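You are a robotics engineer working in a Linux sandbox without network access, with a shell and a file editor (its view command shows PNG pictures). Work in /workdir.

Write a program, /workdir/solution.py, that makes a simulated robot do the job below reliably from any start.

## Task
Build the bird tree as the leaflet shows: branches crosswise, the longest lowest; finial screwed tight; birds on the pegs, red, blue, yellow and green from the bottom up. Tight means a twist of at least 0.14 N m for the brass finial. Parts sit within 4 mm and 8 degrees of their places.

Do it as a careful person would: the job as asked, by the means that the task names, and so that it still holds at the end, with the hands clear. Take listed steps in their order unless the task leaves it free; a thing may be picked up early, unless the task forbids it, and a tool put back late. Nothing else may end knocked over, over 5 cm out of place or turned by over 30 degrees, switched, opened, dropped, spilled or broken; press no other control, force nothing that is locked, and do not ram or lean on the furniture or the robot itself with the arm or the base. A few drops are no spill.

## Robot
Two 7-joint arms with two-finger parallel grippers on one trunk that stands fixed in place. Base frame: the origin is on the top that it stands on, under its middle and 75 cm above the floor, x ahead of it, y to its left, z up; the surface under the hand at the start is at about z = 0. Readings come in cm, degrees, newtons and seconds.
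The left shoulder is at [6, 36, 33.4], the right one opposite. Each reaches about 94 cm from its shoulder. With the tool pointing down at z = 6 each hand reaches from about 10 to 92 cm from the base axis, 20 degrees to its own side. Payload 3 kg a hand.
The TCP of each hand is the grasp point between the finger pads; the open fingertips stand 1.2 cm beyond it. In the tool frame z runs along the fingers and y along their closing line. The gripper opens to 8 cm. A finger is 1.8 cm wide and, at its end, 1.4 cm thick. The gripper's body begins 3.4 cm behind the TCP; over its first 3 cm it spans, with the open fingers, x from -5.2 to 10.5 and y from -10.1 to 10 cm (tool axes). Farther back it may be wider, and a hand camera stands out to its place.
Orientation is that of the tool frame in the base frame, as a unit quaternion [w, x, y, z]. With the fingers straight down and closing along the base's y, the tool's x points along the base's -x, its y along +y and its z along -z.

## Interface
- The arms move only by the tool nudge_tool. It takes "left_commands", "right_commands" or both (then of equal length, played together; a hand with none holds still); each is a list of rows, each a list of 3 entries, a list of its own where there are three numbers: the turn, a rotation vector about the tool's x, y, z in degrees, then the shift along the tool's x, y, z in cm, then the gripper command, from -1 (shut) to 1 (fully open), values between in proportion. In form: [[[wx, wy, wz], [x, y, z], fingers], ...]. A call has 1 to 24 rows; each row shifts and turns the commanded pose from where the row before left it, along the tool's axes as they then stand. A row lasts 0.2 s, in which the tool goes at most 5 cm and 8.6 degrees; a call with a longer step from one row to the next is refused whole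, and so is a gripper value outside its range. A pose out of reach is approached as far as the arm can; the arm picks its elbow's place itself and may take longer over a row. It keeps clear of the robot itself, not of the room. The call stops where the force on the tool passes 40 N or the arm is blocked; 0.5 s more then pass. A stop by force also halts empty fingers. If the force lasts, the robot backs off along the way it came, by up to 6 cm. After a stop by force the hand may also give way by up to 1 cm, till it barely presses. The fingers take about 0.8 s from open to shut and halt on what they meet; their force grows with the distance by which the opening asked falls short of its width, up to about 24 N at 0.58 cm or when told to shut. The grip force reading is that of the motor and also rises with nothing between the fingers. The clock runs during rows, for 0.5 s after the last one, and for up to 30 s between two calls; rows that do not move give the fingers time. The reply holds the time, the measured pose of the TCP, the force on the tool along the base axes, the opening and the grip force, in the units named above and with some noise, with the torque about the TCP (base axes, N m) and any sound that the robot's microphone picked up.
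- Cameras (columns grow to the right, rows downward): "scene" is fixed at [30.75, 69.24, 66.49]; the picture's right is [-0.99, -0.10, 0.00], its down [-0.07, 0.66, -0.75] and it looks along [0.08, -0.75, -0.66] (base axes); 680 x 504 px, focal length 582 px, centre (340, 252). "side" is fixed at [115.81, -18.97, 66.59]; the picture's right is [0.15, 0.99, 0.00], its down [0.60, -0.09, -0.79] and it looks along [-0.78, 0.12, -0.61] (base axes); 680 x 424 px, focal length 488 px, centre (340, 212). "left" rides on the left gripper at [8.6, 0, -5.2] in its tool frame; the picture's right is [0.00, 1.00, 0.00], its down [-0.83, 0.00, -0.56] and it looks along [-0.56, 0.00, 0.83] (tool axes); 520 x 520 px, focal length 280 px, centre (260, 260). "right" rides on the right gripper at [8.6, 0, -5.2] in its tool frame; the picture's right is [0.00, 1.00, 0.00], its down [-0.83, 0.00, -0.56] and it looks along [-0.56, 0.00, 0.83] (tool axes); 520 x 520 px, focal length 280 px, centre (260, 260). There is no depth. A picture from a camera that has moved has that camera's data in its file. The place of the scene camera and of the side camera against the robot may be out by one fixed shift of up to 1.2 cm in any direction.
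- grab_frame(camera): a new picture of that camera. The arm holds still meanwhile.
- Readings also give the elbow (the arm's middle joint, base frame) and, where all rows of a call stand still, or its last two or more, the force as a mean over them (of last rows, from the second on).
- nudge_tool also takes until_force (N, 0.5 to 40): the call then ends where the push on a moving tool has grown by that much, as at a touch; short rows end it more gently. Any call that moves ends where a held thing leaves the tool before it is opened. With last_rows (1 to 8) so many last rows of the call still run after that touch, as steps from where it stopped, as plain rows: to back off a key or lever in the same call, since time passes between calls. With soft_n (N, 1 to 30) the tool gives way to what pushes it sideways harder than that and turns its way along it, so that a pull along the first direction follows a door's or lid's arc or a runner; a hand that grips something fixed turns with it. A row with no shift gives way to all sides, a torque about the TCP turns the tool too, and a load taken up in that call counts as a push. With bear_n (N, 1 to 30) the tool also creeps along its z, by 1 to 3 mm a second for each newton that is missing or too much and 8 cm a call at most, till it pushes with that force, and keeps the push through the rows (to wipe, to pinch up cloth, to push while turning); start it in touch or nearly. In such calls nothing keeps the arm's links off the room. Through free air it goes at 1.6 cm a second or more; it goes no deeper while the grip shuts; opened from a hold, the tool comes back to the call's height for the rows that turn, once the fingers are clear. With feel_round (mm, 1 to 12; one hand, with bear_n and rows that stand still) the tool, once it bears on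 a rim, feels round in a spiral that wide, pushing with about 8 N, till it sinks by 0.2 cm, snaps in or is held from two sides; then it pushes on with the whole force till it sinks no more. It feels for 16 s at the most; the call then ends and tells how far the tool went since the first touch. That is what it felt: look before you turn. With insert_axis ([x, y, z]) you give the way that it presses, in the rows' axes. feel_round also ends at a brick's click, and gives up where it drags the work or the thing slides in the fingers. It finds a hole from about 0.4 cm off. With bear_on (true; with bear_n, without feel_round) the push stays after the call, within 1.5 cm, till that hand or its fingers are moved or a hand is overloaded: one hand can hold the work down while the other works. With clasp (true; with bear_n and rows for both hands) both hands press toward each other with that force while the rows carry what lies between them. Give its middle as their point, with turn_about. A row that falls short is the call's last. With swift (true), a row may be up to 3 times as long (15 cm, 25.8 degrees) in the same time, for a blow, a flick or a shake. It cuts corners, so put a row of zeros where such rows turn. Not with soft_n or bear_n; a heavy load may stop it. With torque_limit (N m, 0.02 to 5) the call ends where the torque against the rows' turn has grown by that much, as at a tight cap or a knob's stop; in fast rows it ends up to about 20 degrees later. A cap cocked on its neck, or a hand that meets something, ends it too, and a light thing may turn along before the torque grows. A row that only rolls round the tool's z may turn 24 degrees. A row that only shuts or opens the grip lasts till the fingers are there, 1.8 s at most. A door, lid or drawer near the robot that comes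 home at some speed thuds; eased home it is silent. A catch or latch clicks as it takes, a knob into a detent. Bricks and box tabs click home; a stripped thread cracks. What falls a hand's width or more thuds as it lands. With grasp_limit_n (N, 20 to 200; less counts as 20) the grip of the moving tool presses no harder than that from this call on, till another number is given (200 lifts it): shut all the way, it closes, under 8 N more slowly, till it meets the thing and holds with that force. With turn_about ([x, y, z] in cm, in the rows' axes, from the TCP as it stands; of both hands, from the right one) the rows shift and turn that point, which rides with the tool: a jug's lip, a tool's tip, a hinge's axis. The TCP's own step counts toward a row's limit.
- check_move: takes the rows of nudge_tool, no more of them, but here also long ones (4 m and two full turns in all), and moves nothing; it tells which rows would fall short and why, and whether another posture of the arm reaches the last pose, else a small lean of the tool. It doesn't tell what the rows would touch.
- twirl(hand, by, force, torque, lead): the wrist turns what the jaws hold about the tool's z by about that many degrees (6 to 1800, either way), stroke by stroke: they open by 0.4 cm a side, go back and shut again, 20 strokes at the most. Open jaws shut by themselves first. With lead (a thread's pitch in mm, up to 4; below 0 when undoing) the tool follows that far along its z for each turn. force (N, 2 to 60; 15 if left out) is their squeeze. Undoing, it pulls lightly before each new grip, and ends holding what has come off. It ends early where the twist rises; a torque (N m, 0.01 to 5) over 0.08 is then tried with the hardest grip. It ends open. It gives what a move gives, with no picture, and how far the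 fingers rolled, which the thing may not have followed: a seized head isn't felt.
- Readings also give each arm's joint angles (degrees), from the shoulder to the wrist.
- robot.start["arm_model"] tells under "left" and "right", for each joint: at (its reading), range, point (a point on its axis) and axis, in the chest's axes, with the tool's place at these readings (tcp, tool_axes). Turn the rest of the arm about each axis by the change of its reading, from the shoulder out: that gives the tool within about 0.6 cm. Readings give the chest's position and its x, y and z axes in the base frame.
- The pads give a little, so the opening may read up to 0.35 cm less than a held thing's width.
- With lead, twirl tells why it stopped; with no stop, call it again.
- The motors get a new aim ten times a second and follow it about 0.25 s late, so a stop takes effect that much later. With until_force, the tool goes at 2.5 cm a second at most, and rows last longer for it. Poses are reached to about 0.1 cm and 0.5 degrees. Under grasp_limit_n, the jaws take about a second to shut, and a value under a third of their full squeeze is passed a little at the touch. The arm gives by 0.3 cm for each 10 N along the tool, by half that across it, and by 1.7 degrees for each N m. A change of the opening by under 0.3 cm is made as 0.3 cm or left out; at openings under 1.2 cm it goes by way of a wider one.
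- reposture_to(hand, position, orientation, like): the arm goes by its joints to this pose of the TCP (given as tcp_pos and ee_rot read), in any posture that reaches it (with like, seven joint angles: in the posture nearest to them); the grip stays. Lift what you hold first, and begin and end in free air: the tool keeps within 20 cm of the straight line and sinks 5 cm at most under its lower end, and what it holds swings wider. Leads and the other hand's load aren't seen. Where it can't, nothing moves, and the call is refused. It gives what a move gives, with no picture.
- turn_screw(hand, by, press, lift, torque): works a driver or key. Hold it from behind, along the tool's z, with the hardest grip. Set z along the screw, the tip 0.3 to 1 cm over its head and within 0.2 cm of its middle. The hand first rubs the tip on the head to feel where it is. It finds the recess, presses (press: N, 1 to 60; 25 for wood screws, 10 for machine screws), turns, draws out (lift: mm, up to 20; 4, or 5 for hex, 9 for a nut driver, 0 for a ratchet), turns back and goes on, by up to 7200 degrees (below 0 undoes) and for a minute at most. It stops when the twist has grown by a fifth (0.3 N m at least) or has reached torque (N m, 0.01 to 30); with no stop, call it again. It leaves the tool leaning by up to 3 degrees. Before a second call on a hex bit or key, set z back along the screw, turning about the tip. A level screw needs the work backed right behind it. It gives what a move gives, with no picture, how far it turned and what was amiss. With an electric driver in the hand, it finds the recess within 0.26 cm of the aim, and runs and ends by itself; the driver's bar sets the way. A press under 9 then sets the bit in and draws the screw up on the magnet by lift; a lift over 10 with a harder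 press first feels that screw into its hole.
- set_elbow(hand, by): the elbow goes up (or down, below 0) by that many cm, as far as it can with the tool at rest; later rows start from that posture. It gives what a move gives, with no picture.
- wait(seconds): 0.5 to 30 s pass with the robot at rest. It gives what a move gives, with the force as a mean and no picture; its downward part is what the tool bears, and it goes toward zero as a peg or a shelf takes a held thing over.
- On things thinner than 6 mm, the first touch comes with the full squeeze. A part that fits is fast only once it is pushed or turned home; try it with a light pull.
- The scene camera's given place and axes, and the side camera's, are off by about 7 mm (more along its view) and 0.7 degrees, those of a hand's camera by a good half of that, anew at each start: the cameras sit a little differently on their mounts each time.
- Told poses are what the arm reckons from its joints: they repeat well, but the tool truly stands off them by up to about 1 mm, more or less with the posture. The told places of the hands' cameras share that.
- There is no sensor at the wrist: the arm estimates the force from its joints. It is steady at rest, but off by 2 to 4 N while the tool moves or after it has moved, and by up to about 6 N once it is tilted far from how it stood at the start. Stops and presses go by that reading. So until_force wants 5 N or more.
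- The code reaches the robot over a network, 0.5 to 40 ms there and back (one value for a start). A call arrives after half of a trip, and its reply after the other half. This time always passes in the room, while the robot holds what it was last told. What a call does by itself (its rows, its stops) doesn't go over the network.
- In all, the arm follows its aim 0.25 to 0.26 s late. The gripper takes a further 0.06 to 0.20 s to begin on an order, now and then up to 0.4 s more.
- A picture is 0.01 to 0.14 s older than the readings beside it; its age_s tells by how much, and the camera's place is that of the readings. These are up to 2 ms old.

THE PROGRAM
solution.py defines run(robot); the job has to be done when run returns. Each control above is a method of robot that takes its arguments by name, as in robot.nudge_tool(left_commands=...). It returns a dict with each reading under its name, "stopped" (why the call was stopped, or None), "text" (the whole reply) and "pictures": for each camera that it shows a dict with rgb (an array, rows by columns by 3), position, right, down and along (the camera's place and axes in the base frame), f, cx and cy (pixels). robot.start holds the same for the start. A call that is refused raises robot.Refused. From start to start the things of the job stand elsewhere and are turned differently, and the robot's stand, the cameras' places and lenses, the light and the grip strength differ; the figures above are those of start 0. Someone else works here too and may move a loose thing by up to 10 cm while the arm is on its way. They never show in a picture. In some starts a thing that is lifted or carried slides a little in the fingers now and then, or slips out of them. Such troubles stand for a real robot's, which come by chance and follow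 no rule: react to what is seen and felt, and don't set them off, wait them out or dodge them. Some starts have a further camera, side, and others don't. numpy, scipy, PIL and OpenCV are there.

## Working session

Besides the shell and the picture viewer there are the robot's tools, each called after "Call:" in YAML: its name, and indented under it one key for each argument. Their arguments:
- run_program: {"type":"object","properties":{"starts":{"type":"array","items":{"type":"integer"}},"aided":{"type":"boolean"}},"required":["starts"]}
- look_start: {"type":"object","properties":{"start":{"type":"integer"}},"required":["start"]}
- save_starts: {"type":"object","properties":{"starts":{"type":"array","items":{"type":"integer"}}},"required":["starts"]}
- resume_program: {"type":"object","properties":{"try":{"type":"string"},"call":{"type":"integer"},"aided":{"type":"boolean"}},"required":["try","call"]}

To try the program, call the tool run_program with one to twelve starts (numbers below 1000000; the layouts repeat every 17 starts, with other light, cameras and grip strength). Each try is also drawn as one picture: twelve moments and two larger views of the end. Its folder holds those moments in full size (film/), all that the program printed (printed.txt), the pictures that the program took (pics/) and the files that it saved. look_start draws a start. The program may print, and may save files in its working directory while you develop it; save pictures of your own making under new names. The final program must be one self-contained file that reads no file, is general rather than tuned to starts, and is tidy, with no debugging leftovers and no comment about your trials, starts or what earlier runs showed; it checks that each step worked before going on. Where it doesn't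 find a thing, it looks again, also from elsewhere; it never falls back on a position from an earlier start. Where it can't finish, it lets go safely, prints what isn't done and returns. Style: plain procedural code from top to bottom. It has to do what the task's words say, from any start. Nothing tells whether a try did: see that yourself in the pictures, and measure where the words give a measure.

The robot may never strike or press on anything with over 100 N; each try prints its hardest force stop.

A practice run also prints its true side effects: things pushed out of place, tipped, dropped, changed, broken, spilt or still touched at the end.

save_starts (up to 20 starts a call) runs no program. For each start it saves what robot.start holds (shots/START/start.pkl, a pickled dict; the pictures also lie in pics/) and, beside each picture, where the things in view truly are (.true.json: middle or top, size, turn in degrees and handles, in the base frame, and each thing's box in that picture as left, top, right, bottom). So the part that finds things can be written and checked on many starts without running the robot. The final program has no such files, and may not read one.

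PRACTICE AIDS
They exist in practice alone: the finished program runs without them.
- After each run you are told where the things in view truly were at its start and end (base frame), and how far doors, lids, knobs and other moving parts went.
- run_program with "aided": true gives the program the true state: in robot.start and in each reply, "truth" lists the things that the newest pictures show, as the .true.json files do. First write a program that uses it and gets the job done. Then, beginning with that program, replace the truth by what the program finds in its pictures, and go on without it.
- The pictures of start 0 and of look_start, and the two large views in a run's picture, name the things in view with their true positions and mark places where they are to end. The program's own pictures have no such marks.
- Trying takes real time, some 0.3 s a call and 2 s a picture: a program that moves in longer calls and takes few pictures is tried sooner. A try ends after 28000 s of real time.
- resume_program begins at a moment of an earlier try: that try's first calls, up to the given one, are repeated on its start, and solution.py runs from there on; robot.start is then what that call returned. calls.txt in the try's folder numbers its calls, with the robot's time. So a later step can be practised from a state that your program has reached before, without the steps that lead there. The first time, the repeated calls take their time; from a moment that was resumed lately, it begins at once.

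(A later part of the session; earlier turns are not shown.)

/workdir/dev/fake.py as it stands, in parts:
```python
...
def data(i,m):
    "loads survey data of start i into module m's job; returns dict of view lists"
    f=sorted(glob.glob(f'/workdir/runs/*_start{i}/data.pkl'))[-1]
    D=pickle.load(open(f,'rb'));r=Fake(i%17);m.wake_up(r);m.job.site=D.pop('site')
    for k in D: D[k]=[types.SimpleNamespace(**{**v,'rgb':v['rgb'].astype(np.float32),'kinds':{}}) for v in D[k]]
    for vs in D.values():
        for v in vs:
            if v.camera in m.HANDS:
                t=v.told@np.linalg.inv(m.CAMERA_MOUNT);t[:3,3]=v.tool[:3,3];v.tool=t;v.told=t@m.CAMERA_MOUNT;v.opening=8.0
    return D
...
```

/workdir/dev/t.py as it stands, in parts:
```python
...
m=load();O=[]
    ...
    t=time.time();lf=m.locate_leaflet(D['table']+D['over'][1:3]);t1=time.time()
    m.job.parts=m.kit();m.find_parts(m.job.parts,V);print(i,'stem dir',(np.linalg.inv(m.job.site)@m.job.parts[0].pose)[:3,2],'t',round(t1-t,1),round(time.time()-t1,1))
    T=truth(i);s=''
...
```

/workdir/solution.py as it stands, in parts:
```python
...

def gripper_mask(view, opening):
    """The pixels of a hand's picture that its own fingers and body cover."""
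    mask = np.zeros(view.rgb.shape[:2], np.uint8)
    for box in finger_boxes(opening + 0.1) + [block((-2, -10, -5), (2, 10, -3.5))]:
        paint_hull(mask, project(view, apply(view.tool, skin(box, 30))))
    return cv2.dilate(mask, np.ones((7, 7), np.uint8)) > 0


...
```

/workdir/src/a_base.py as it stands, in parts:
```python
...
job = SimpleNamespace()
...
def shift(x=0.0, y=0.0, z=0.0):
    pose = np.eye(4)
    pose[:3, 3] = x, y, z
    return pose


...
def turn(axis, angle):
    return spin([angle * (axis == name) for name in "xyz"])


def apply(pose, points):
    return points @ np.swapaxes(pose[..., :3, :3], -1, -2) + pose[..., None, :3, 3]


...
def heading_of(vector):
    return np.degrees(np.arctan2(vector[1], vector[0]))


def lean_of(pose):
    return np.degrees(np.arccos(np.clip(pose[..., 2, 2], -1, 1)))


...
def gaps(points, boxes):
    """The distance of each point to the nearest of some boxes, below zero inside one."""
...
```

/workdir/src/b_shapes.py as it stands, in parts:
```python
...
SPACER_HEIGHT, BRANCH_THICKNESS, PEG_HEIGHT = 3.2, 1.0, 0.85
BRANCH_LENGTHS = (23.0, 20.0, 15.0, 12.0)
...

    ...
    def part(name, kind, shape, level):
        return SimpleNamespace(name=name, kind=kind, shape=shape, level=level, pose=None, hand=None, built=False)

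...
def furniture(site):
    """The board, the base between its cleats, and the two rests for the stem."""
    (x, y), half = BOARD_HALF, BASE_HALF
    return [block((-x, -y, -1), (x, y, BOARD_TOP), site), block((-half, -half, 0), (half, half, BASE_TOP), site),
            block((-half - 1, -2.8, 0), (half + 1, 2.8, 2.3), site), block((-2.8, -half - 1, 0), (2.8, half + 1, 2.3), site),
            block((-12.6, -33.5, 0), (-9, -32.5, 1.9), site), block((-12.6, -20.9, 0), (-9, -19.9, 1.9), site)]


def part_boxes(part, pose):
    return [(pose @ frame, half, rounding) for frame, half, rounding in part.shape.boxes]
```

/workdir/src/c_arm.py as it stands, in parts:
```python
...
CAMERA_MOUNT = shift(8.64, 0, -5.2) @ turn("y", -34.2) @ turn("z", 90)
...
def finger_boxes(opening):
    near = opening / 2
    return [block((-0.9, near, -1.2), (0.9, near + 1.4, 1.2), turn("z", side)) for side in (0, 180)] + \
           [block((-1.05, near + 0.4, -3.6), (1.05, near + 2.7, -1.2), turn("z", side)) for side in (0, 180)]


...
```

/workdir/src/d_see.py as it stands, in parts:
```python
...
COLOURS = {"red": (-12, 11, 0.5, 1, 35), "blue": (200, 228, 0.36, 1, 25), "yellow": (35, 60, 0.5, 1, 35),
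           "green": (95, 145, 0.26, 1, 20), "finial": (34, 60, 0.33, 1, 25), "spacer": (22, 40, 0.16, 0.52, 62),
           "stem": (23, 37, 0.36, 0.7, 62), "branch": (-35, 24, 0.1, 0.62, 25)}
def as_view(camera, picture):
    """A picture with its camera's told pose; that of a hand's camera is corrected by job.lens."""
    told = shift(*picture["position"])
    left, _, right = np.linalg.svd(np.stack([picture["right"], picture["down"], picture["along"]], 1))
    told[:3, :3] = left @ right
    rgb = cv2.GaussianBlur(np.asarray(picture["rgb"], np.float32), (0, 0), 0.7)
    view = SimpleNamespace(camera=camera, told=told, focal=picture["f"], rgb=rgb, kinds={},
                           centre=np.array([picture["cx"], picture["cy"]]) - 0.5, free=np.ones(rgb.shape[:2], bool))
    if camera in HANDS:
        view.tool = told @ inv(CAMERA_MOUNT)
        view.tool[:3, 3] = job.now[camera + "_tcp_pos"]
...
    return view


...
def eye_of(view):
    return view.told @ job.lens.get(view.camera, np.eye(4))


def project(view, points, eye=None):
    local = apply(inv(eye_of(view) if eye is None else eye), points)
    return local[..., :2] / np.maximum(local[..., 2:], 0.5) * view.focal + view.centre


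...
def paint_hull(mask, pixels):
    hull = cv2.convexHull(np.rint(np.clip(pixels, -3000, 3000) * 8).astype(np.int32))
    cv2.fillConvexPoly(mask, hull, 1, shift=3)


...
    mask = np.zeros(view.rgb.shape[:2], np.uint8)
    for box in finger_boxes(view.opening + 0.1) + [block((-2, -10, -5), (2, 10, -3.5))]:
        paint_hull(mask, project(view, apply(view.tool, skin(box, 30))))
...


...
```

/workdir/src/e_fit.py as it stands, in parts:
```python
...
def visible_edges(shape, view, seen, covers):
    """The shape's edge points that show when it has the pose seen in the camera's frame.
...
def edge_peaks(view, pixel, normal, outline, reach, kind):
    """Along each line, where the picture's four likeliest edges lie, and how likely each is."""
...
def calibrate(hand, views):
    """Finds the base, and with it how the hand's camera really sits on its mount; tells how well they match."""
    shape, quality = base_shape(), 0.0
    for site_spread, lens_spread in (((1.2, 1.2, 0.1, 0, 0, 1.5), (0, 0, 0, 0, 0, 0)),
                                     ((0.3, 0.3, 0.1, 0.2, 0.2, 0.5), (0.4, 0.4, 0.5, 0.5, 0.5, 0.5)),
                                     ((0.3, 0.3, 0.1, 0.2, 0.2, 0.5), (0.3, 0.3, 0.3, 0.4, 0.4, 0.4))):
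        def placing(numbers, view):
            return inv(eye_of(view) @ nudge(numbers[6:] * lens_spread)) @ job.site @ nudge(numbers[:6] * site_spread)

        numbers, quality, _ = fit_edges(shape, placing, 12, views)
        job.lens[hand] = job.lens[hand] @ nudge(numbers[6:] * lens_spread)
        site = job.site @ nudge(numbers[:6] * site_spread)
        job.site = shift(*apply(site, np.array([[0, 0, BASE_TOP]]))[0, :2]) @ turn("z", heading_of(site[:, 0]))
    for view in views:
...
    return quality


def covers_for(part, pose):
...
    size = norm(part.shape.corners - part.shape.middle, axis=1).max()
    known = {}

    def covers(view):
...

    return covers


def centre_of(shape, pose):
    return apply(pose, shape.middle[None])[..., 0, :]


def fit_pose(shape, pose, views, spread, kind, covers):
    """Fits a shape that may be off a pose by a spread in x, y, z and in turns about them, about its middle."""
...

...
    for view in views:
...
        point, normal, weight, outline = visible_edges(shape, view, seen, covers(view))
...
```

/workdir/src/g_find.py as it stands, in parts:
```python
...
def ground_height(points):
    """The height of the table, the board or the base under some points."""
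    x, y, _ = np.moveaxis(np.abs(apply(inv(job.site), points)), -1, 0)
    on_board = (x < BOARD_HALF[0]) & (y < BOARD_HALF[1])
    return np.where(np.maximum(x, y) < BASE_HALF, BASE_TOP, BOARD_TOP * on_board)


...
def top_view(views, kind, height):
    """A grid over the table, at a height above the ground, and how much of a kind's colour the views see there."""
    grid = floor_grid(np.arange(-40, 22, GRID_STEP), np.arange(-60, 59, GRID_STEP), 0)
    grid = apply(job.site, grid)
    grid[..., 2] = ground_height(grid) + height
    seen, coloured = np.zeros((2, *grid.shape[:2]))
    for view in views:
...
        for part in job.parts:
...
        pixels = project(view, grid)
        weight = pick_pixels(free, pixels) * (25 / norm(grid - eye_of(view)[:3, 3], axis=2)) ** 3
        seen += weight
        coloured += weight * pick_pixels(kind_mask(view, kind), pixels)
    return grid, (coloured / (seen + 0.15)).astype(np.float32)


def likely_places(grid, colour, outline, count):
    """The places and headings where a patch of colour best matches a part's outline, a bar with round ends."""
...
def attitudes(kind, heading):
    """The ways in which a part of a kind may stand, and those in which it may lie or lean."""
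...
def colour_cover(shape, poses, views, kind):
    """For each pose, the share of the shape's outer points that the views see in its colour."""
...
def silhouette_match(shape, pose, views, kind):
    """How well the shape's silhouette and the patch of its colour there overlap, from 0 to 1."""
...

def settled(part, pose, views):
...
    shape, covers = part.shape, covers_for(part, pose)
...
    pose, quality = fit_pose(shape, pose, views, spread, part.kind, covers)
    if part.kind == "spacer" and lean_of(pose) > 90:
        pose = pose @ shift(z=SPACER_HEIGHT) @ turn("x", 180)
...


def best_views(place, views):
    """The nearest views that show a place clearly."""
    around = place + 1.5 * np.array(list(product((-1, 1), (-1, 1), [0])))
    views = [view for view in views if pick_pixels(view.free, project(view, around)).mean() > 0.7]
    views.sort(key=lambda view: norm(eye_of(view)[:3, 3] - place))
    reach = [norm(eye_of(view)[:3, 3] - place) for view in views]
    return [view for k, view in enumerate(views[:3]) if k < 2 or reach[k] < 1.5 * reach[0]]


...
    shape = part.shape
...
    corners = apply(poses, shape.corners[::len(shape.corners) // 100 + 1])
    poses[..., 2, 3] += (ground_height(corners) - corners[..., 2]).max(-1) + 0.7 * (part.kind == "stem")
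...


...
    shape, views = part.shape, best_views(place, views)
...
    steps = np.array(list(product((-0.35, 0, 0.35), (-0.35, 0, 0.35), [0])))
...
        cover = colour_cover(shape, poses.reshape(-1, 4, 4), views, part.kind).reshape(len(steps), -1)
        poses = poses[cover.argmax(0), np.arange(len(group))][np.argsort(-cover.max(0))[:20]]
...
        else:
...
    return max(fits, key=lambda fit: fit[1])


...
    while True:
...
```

View /workdir/dev/o.png

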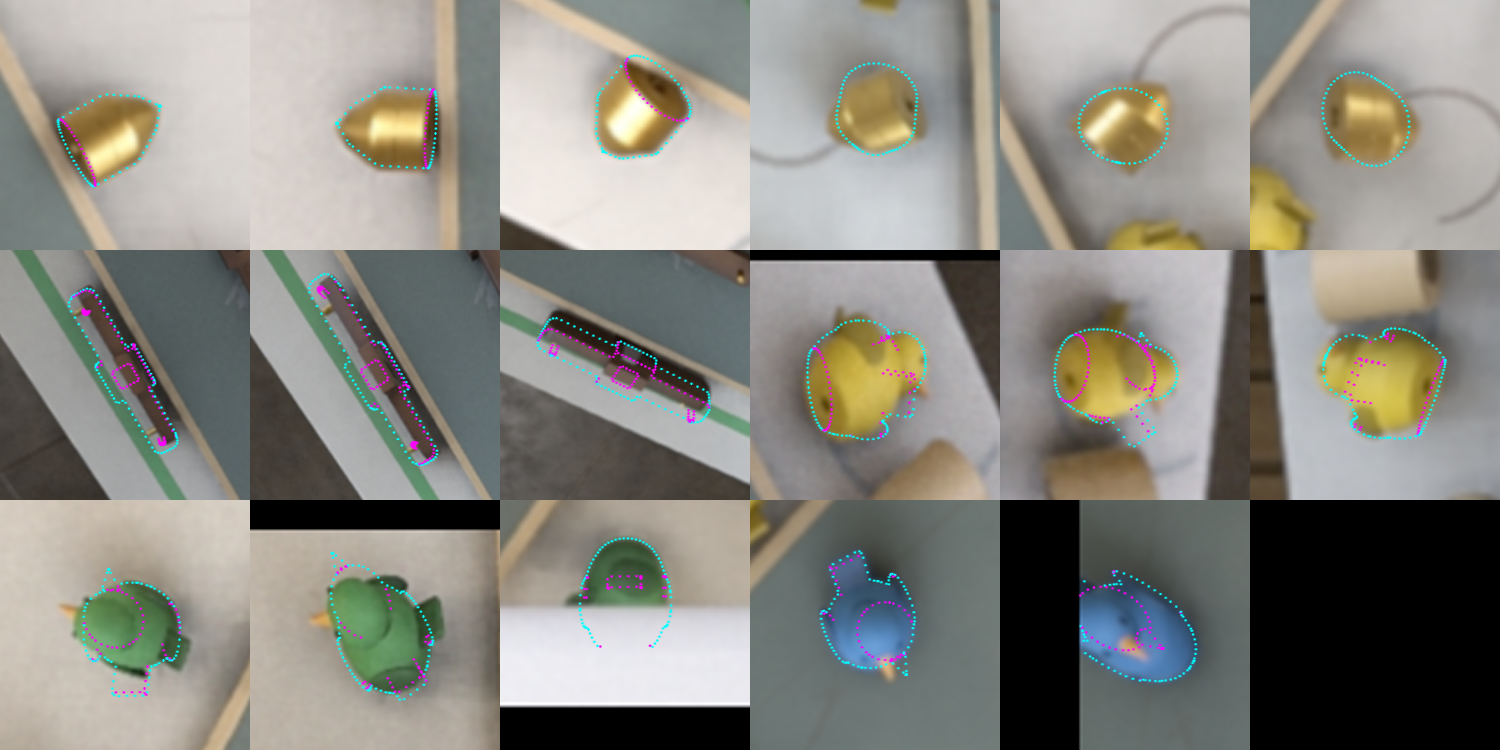

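```bash
cd /workdir; python - <<'EOF'
def sub(f,a,b,n=1):
    s=open(f).read();assert a in s,(f,a);open(f,'w').write(s.replace(a,b) if n==0 else s.replace(a,b,n))
# masks follow the calibration
sub('src/d_see.py','''        view.told = view.tool @ CAMERA_MOUNT
        view.free = ~gripper_mask(view, job.now[camera + "_width"])
''','''        view.told, view.opening = view.tool @ CAMERA_MOUNT, job.now[camera + "_width"]
        mask_gripper(view)
''')
sub('src/d_see.py','''def gripper_mask(view, opening):
    """The pixels of a hand's picture that its own fingers and body cover."""''','''def mask_gripper(view):
    """Leaves out the pixels of a hand's picture that its own fingers and body cover."""''')
sub('src/d_see.py','finger_boxes(opening + 0.1)','finger_boxes(view.opening + 0.1)')
sub('src/d_see.py','    return cv2.dilate(mask, np.ones((7, 7), np.uint8)) > 0','    view.free = cv2.dilate(mask, np.ones((7, 7), np.uint8)) == 0')
sub('src/d_see.py','"finial": (34, 60, 0.4, 1, 25)','"finial": (34, 60, 0.33, 1, 25)')
sub('src/e_fit.py','''        job.debug_site = site
''','')
sub('src/e_fit.py','''turn("z", heading_of(site[:, 0]))
    return quality''','''turn("z", heading_of(site[:, 0]))
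    for view in views:
        mask_gripper(view)
    return quality''')
s=open('src/e_fit.py').read()
a=s.index('def covers_for(');b=s.index('def centre_of(')
s=s[:a]+'''def covers_for(part, pose):
    """The things that may hide a part at a pose, as a function that gives them in a view's camera frame."""
    others = [other for other in job.parts if other is not part]
    size = norm(part.shape.corners - part.shape.middle, axis=1).max()
    known = {}

    def covers(view):
        if id(view) not in known:
            boxes = furniture(job.site)[:2] * (part.kind is not None) + job.leaflet
            for other in others:
                if other.hand == view.camera:
                    boxes += part_boxes(other, view.tool @ other.in_hand)
                elif other.hand is None and other.pose is not None:
                    boxes += part_boxes(other, other.pose)
            sight, back = np.linspace(eye_of(view)[:3, 3], centre_of(part.shape, pose), 16), inv(eye_of(view))
            known[id(view)] = [(back @ box[0], box[1] - 0.06, box[2]) for box in boxes if gaps(sight, [box]).min() < size + 0.7]
        return known[id(view)]

    return covers


'''+s[b:]
s+='''
def edge_match(shape, pose, views, kind, covers):
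    """The share of a shape's edges that lie near edges of the pictures, with no fitting."""
    matched, amount = 0.0, 1.0
    for view in views:
        seen = inv(eye_of(view)) @ pose
        point, normal, weight, outline = visible_edges(shape, view, seen, covers(view))
        if len(point):
            width = max(1.2, 0.12 * view.focal / norm(seen[:3, 3]))
            place, score = edge_peaks(view, project(view, point, inv(seen)), normal, outline, round(2 * width), kind)
            matched += weight @ (score * np.exp(-0.5 * (place / width) ** 2)).max(1)
            amount += weight.sum()
    return matched / amount

'''
open('src/e_fit.py','w').write(s.replace('\n\n\n\ndef edge_match','\n\n\ndef edge_match'))
s=open('src/g_find.py').read()
a=s.index('def settled(');b=s.index('def best_views(')
s=s[:a]+'''def settled(part, pose, views):
    """A loose part's pose, fitted from a guess on, and its match. A round part gets its y axis level."""
    shape, covers = part.shape, covers_for(part, pose)
    upright = lean_of(pose) < 0.1 and not shape.outline[0]
    spread = (0.25, 0.25, 0.3, 2.5, 2.5, 2) if shape.outline[0] else (0.2, 0.2, 0.1, 0, 0, 9) if upright else (0.2, 0.2, 0.2, 9, 9, 9)
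    pose, quality = fit_pose(shape, pose, views, spread, part.kind, covers)
    if part.kind == "spacer" and lean_of(pose) > 90:
        pose = pose @ shift(z=SPACER_HEIGHT) @ turn("x", 180)
    if part.kind in ROUND_KINDS:
        pose = shift(*pose[:3, 3]) @ turn("z", 0 if upright else heading_of(pose[:, 2])) @ turn("y", lean_of(pose))
    doubt = 1 if upright or shape.outline[0] and (part.kind == "stem" or lean_of(pose) < 100) else 0.95
    return pose, doubt * np.sqrt(quality * silhouette_match(shape, pose, views, part.kind))


'''+s[b:]
a=s.index('def fit_at(');
s=s[:a]+'''def grounded(part, centres, turns):
    """The poses in which a part, turned in some ways, rests on the ground with its middle over some points."""
    shape = part.shape
    poses = np.array([shift(*centre) @ np.array(turns) @ shift(*-shape.middle) for centre in centres])
    corners = apply(poses, shape.corners[::len(shape.corners) // 100 + 1])
    poses[..., 2, 3] += (ground_height(corners) - corners[..., 2]).max(-1) + 0.7 * (part.kind == "stem")
    return poses


def fit_at(part, place, heading, views, tries=2):
    """The best fit of a part at a place and its match, tried from the attitudes that suit its colour, then its edges."""
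    shape, views = part.shape, best_views(place, views)
    if len(views) < 2:
        return None, 0.0
    steps = np.array(list(product((-0.35, 0, 0.35), (-0.35, 0, 0.35), [0])))
    fits, groups = [], attitudes(part.kind, heading)
    for group in groups:
        poses = grounded(part, place + steps, group)
        cover = colour_cover(shape, poses.reshape(-1, 4, 4), views, part.kind).reshape(len(steps), -1)
        poses = poses[cover.argmax(0), np.arange(len(group))][np.argsort(-cover.max(0))[:20]]
        poses = sorted(poses, key=lambda pose: -silhouette_match(shape, pose, views, part.kind))
        fits += [settled(part, pose, views) for pose in poses[:tries]]
    pose = max(fits, key=lambda fit: fit[1])[0]
    if not shape.outline[0]:
        if part.kind in ROUND_KINDS:
            poses = grounded(part, [centre_of(shape, pose)], groups[0] + groups[1])[0]
        else:
            poses = [pose @ turn("z", roll) for roll in range(15, 360, 15)]
        covers = covers_for(part, pose)
        poses = sorted(poses, key=lambda pose: -edge_match(shape, pose, views, part.kind, covers))
        fits += [settled(part, pose, views) for pose in poses[:tries]]
    return max(fits, key=lambda fit: fit[1])


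def find_parts(parts, views, least=0.5):
    """Gives a pose to each of some parts that the views show; the best matches take their places first."""
    while True:
        lost, fits = [part for part in parts if part.pose is None], []
        for kind, shape in {(part.kind, id(part.shape)): (part.kind, part.shape) for part in lost}.values():
            alike = [part for part in lost if part.kind == kind and part.shape is shape]
            grid, colour = top_view(views, kind, {"branch": 0.7, "stem": 1.2}.get(kind, 1.4))
            for place, heading in likely_places(grid, colour, shape.outline, len(alike) + 2):
                if not is_taken(place):
                    fits.append((*fit_at(alike[0], place, heading, views), alike))
        job.debug_fits = getattr(job, "debug_fits", []) + fits
        for pose, quality, alike in sorted(fits, key=lambda fit: -fit[1]):
            free = [part for part in alike if part.pose is None]
            if free and quality > least and not is_taken(centre_of(free[0].shape, pose)):
                free[0].pose, free[0].quality = pose, quality
        if all(part.pose is None for part in lost):
            return


def is_taken(place):
    taken = [box for part in job.parts if part.pose is not None and part.hand is None for box in part_boxes(part, part.pose)]
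    return gaps(place[None], taken)[0] < 0.3

'''
s=s.replace('''            if part.pose is not None and (part.built or part.kind == kind):
                for piece in part.shape.pieces:
                    hide = np.zeros_like(free)
                    paint_hull(hide, project(view, apply(part.pose, piece)))
                    free &= 1 - hide
''','''            if part.pose is not None and part.hand is None:
                for piece in part.shape.pieces[:3]:
                    paint_hull(hidden, project(view, apply(part.pose, piece)))
        free = view.free & (hidden == 0)
''').replace("        free = view.free.astype(np.uint8)\n","        hidden = np.zeros(view.free.shape, np.uint8)\n")
s=s.replace("    return best, match.max()\n","")
open('src/g_find.py','w').write(s)
sub('src/b_shapes.py','BIRD_COLOURS = ("red", "blue", "yellow", "green")','BIRD_COLOURS, ROUND_KINDS = ("red", "blue", "yellow", "green"), ("spacer", "finial")')
sub('dev/fake.py',"v.tool=t;v.told=t@m.CAMERA_MOUNT","v.tool=t;v.told=t@m.CAMERA_MOUNT;v.opening=8.0")
sub('dev/t.py',"print(i,'leaflet',lf[0],round(lf[1],2),'t'","print(i,'stem dir',(np.linalg.inv(m.job.site)@m.job.parts[0].pose)[:3,2],'t'")
EOF
python dev/t.py
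```

```text
1 stem dir [0. 1. 0.] t 1.7 21.6
 ste 0.83 e0.5 l90/90; spa 0.84; bra 0.87; spa 0.82 l89/90; bra 0.87; spa 0.80; bra 0.79; spa 0.75 l90/90; bra 0.79; fin 0.82; red 0.81; red 0.79; blu 0.83; blu 0.78; yel 0.84; yel 0.83; gre 0.77; gre 0.72;
   rejected [(0.73, 'bra'), (0.63, 'fin'), (0.63, 'bra'), (0.61, 'ste'), (0.61, 'fin'), (0.59, 'ste'), (0.59, 'bra')]
13 stem dir [-0. -1. -0.] t 1.6 21.4
 ste 0.86 e0.5 l90/90; spa 0.80; bra 0.78; spa 0.78; bra 0.80; spa 0.72 l90/90; bra 0.75; spa 0.72; bra 0.68 l9/10; fin 0.77; red 0.77; red 0.73; blu 0.79; blu 0.78; yel 0.79; yel 0.73; gre 0.76; gre 0.68 l93/93;
   rejected [(0.68, 'bra'), (0.67, 'bra'), (0.66, 'fin'), (0.62, 'ste'), (0.61, 'fin'), (0.59, 'bra'), (0.55, 'bra')]
0 stem dir [-0.  1. -0.] t 1.5 20.1
 ste 0.80 e0.4 l90/90; spa 0.79; bra 0.84; spa 0.77; bra 0.83; spa 0.75 l89/90; bra 0.80; spa 0.73; bra 0.75; fin 0.76; red 0.73; red 0.70; blu 0.73; blu 0.58 e0.3 l95/0; yel 0.78; yel 0.77; gre 0.75; gre 0.72;
   rejected [(0.72, 'bra'), (0.62, 'fin'), (0.62, 'bra'), (0.61, 'bra'), (0.6, 'fin'), (0.59, 'bra'), (0.56, 'bra')]
4 stem dir [0.   1.   0.01] t 1.6 21.9
 ste 0.84 e0.4 l89/90; spa 0.79; bra 0.86; spa 0.77; bra 0.84; spa 0.73; bra 0.77; spa 0.73; bra 0.66; fin 0.65 l94/0; red 0.77; red 0.72; blu 0.77; blu 0.77; yel 0.80; yel 0.78; gre 0.76; gre 0.73;
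   rejected [(0.72, 'bra'), (0.64, 'bra'), (0.63, 'fin'), (0.62, 'ste'), (0.62, 'bra'), (0.59, 'fin'), (0.59, 'bra')]
7 stem dir [ 0.    1.   -0.01] t 1.6 21.5
 ste 0.82 e0.4 l91/90; spa 0.79; bra 0.84; spa 0.79; bra 0.83; spa 0.78; bra 0.77; spa 0.76; bra 0.74 l14/12; fin 0.76 l94/0; red 0.77; red 0.69; blu 0.79; blu 0.77; yel 0.78; yel 0.76; gre 0.75; gre 0.71 l93/93;
   rejected [(0.79, 'bra'), (0.62, 'fin'), (0.62, 'bra'), (0.61, 'ste'), (0.61, 'fin'), (0.57, 'bra'), (0.56, 'bra')]
10 stem dir [-0.  1.  0.] t 1.5 23.2
 ste 0.84 e0.5 l90/90; spa 0.73; bra 0.82; spa 0.69; bra 0.83; spa 0.68; bra 0.75; spa 0.66 l89/90; bra 0.66 e0.4 l90/90; fin 0.75; red 0.70; red 0.68; blu 0.75; blu 0.74; yel 0.78; yel 0.70 l107/107; gre 0.73; gre 0.71;
   rejected [(0.7, 'bra'), (0.63, 'bra'), (0.62, 'ste'), (0.61, 'fin'), (0.6, 'ste'), (0.58, 'bra'), (0.57, 'bra')]
11 stem dir [0. 1. 0.] t 1.5 22.1
 ste 0.88 e0.5 l90/90; spa 0.81; bra 0.84; spa 0.76; bra 0.86; spa 0.75 l66/64; bra 0.81; spa 0.72 l90/90; bra 0.82; fin 0.82; red 0.80; red 0.80; blu 0.83; blu 0.79; yel 0.79; yel 0.78; gre 0.80; gre 0.77;
   rejected [(0.79, 'bra'), (0.65, 'ste'), (0.65, 'ste'), (0.64, 'fin'), (0.64, 'bra'), (0.61, 'bra'), (0.6, 'fin')]
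12 stem dir [-0.  1.  0.] t 1.6 20.9
 ste 0.89 e0.5 l90/90; spa 0.83; bra 0.87; spa 0.78; bra 0.87; spa 0.75; bra 0.80; spa 0.72; bra 0.82; fin 0.82; red 0.77; red 0.75; blu 0.76; blu 0.75; yel 0.77; yel 0.76 l107/107; gre 0.80; gre 0.75;
   rejected [(0.72, 'bra'), (0.64, 'bra'), (0.62, 'fin'), (0.62, 'bra'), (0.58, 'fin'), (0.57, 'bra'), (0.52, 'bra')]
```

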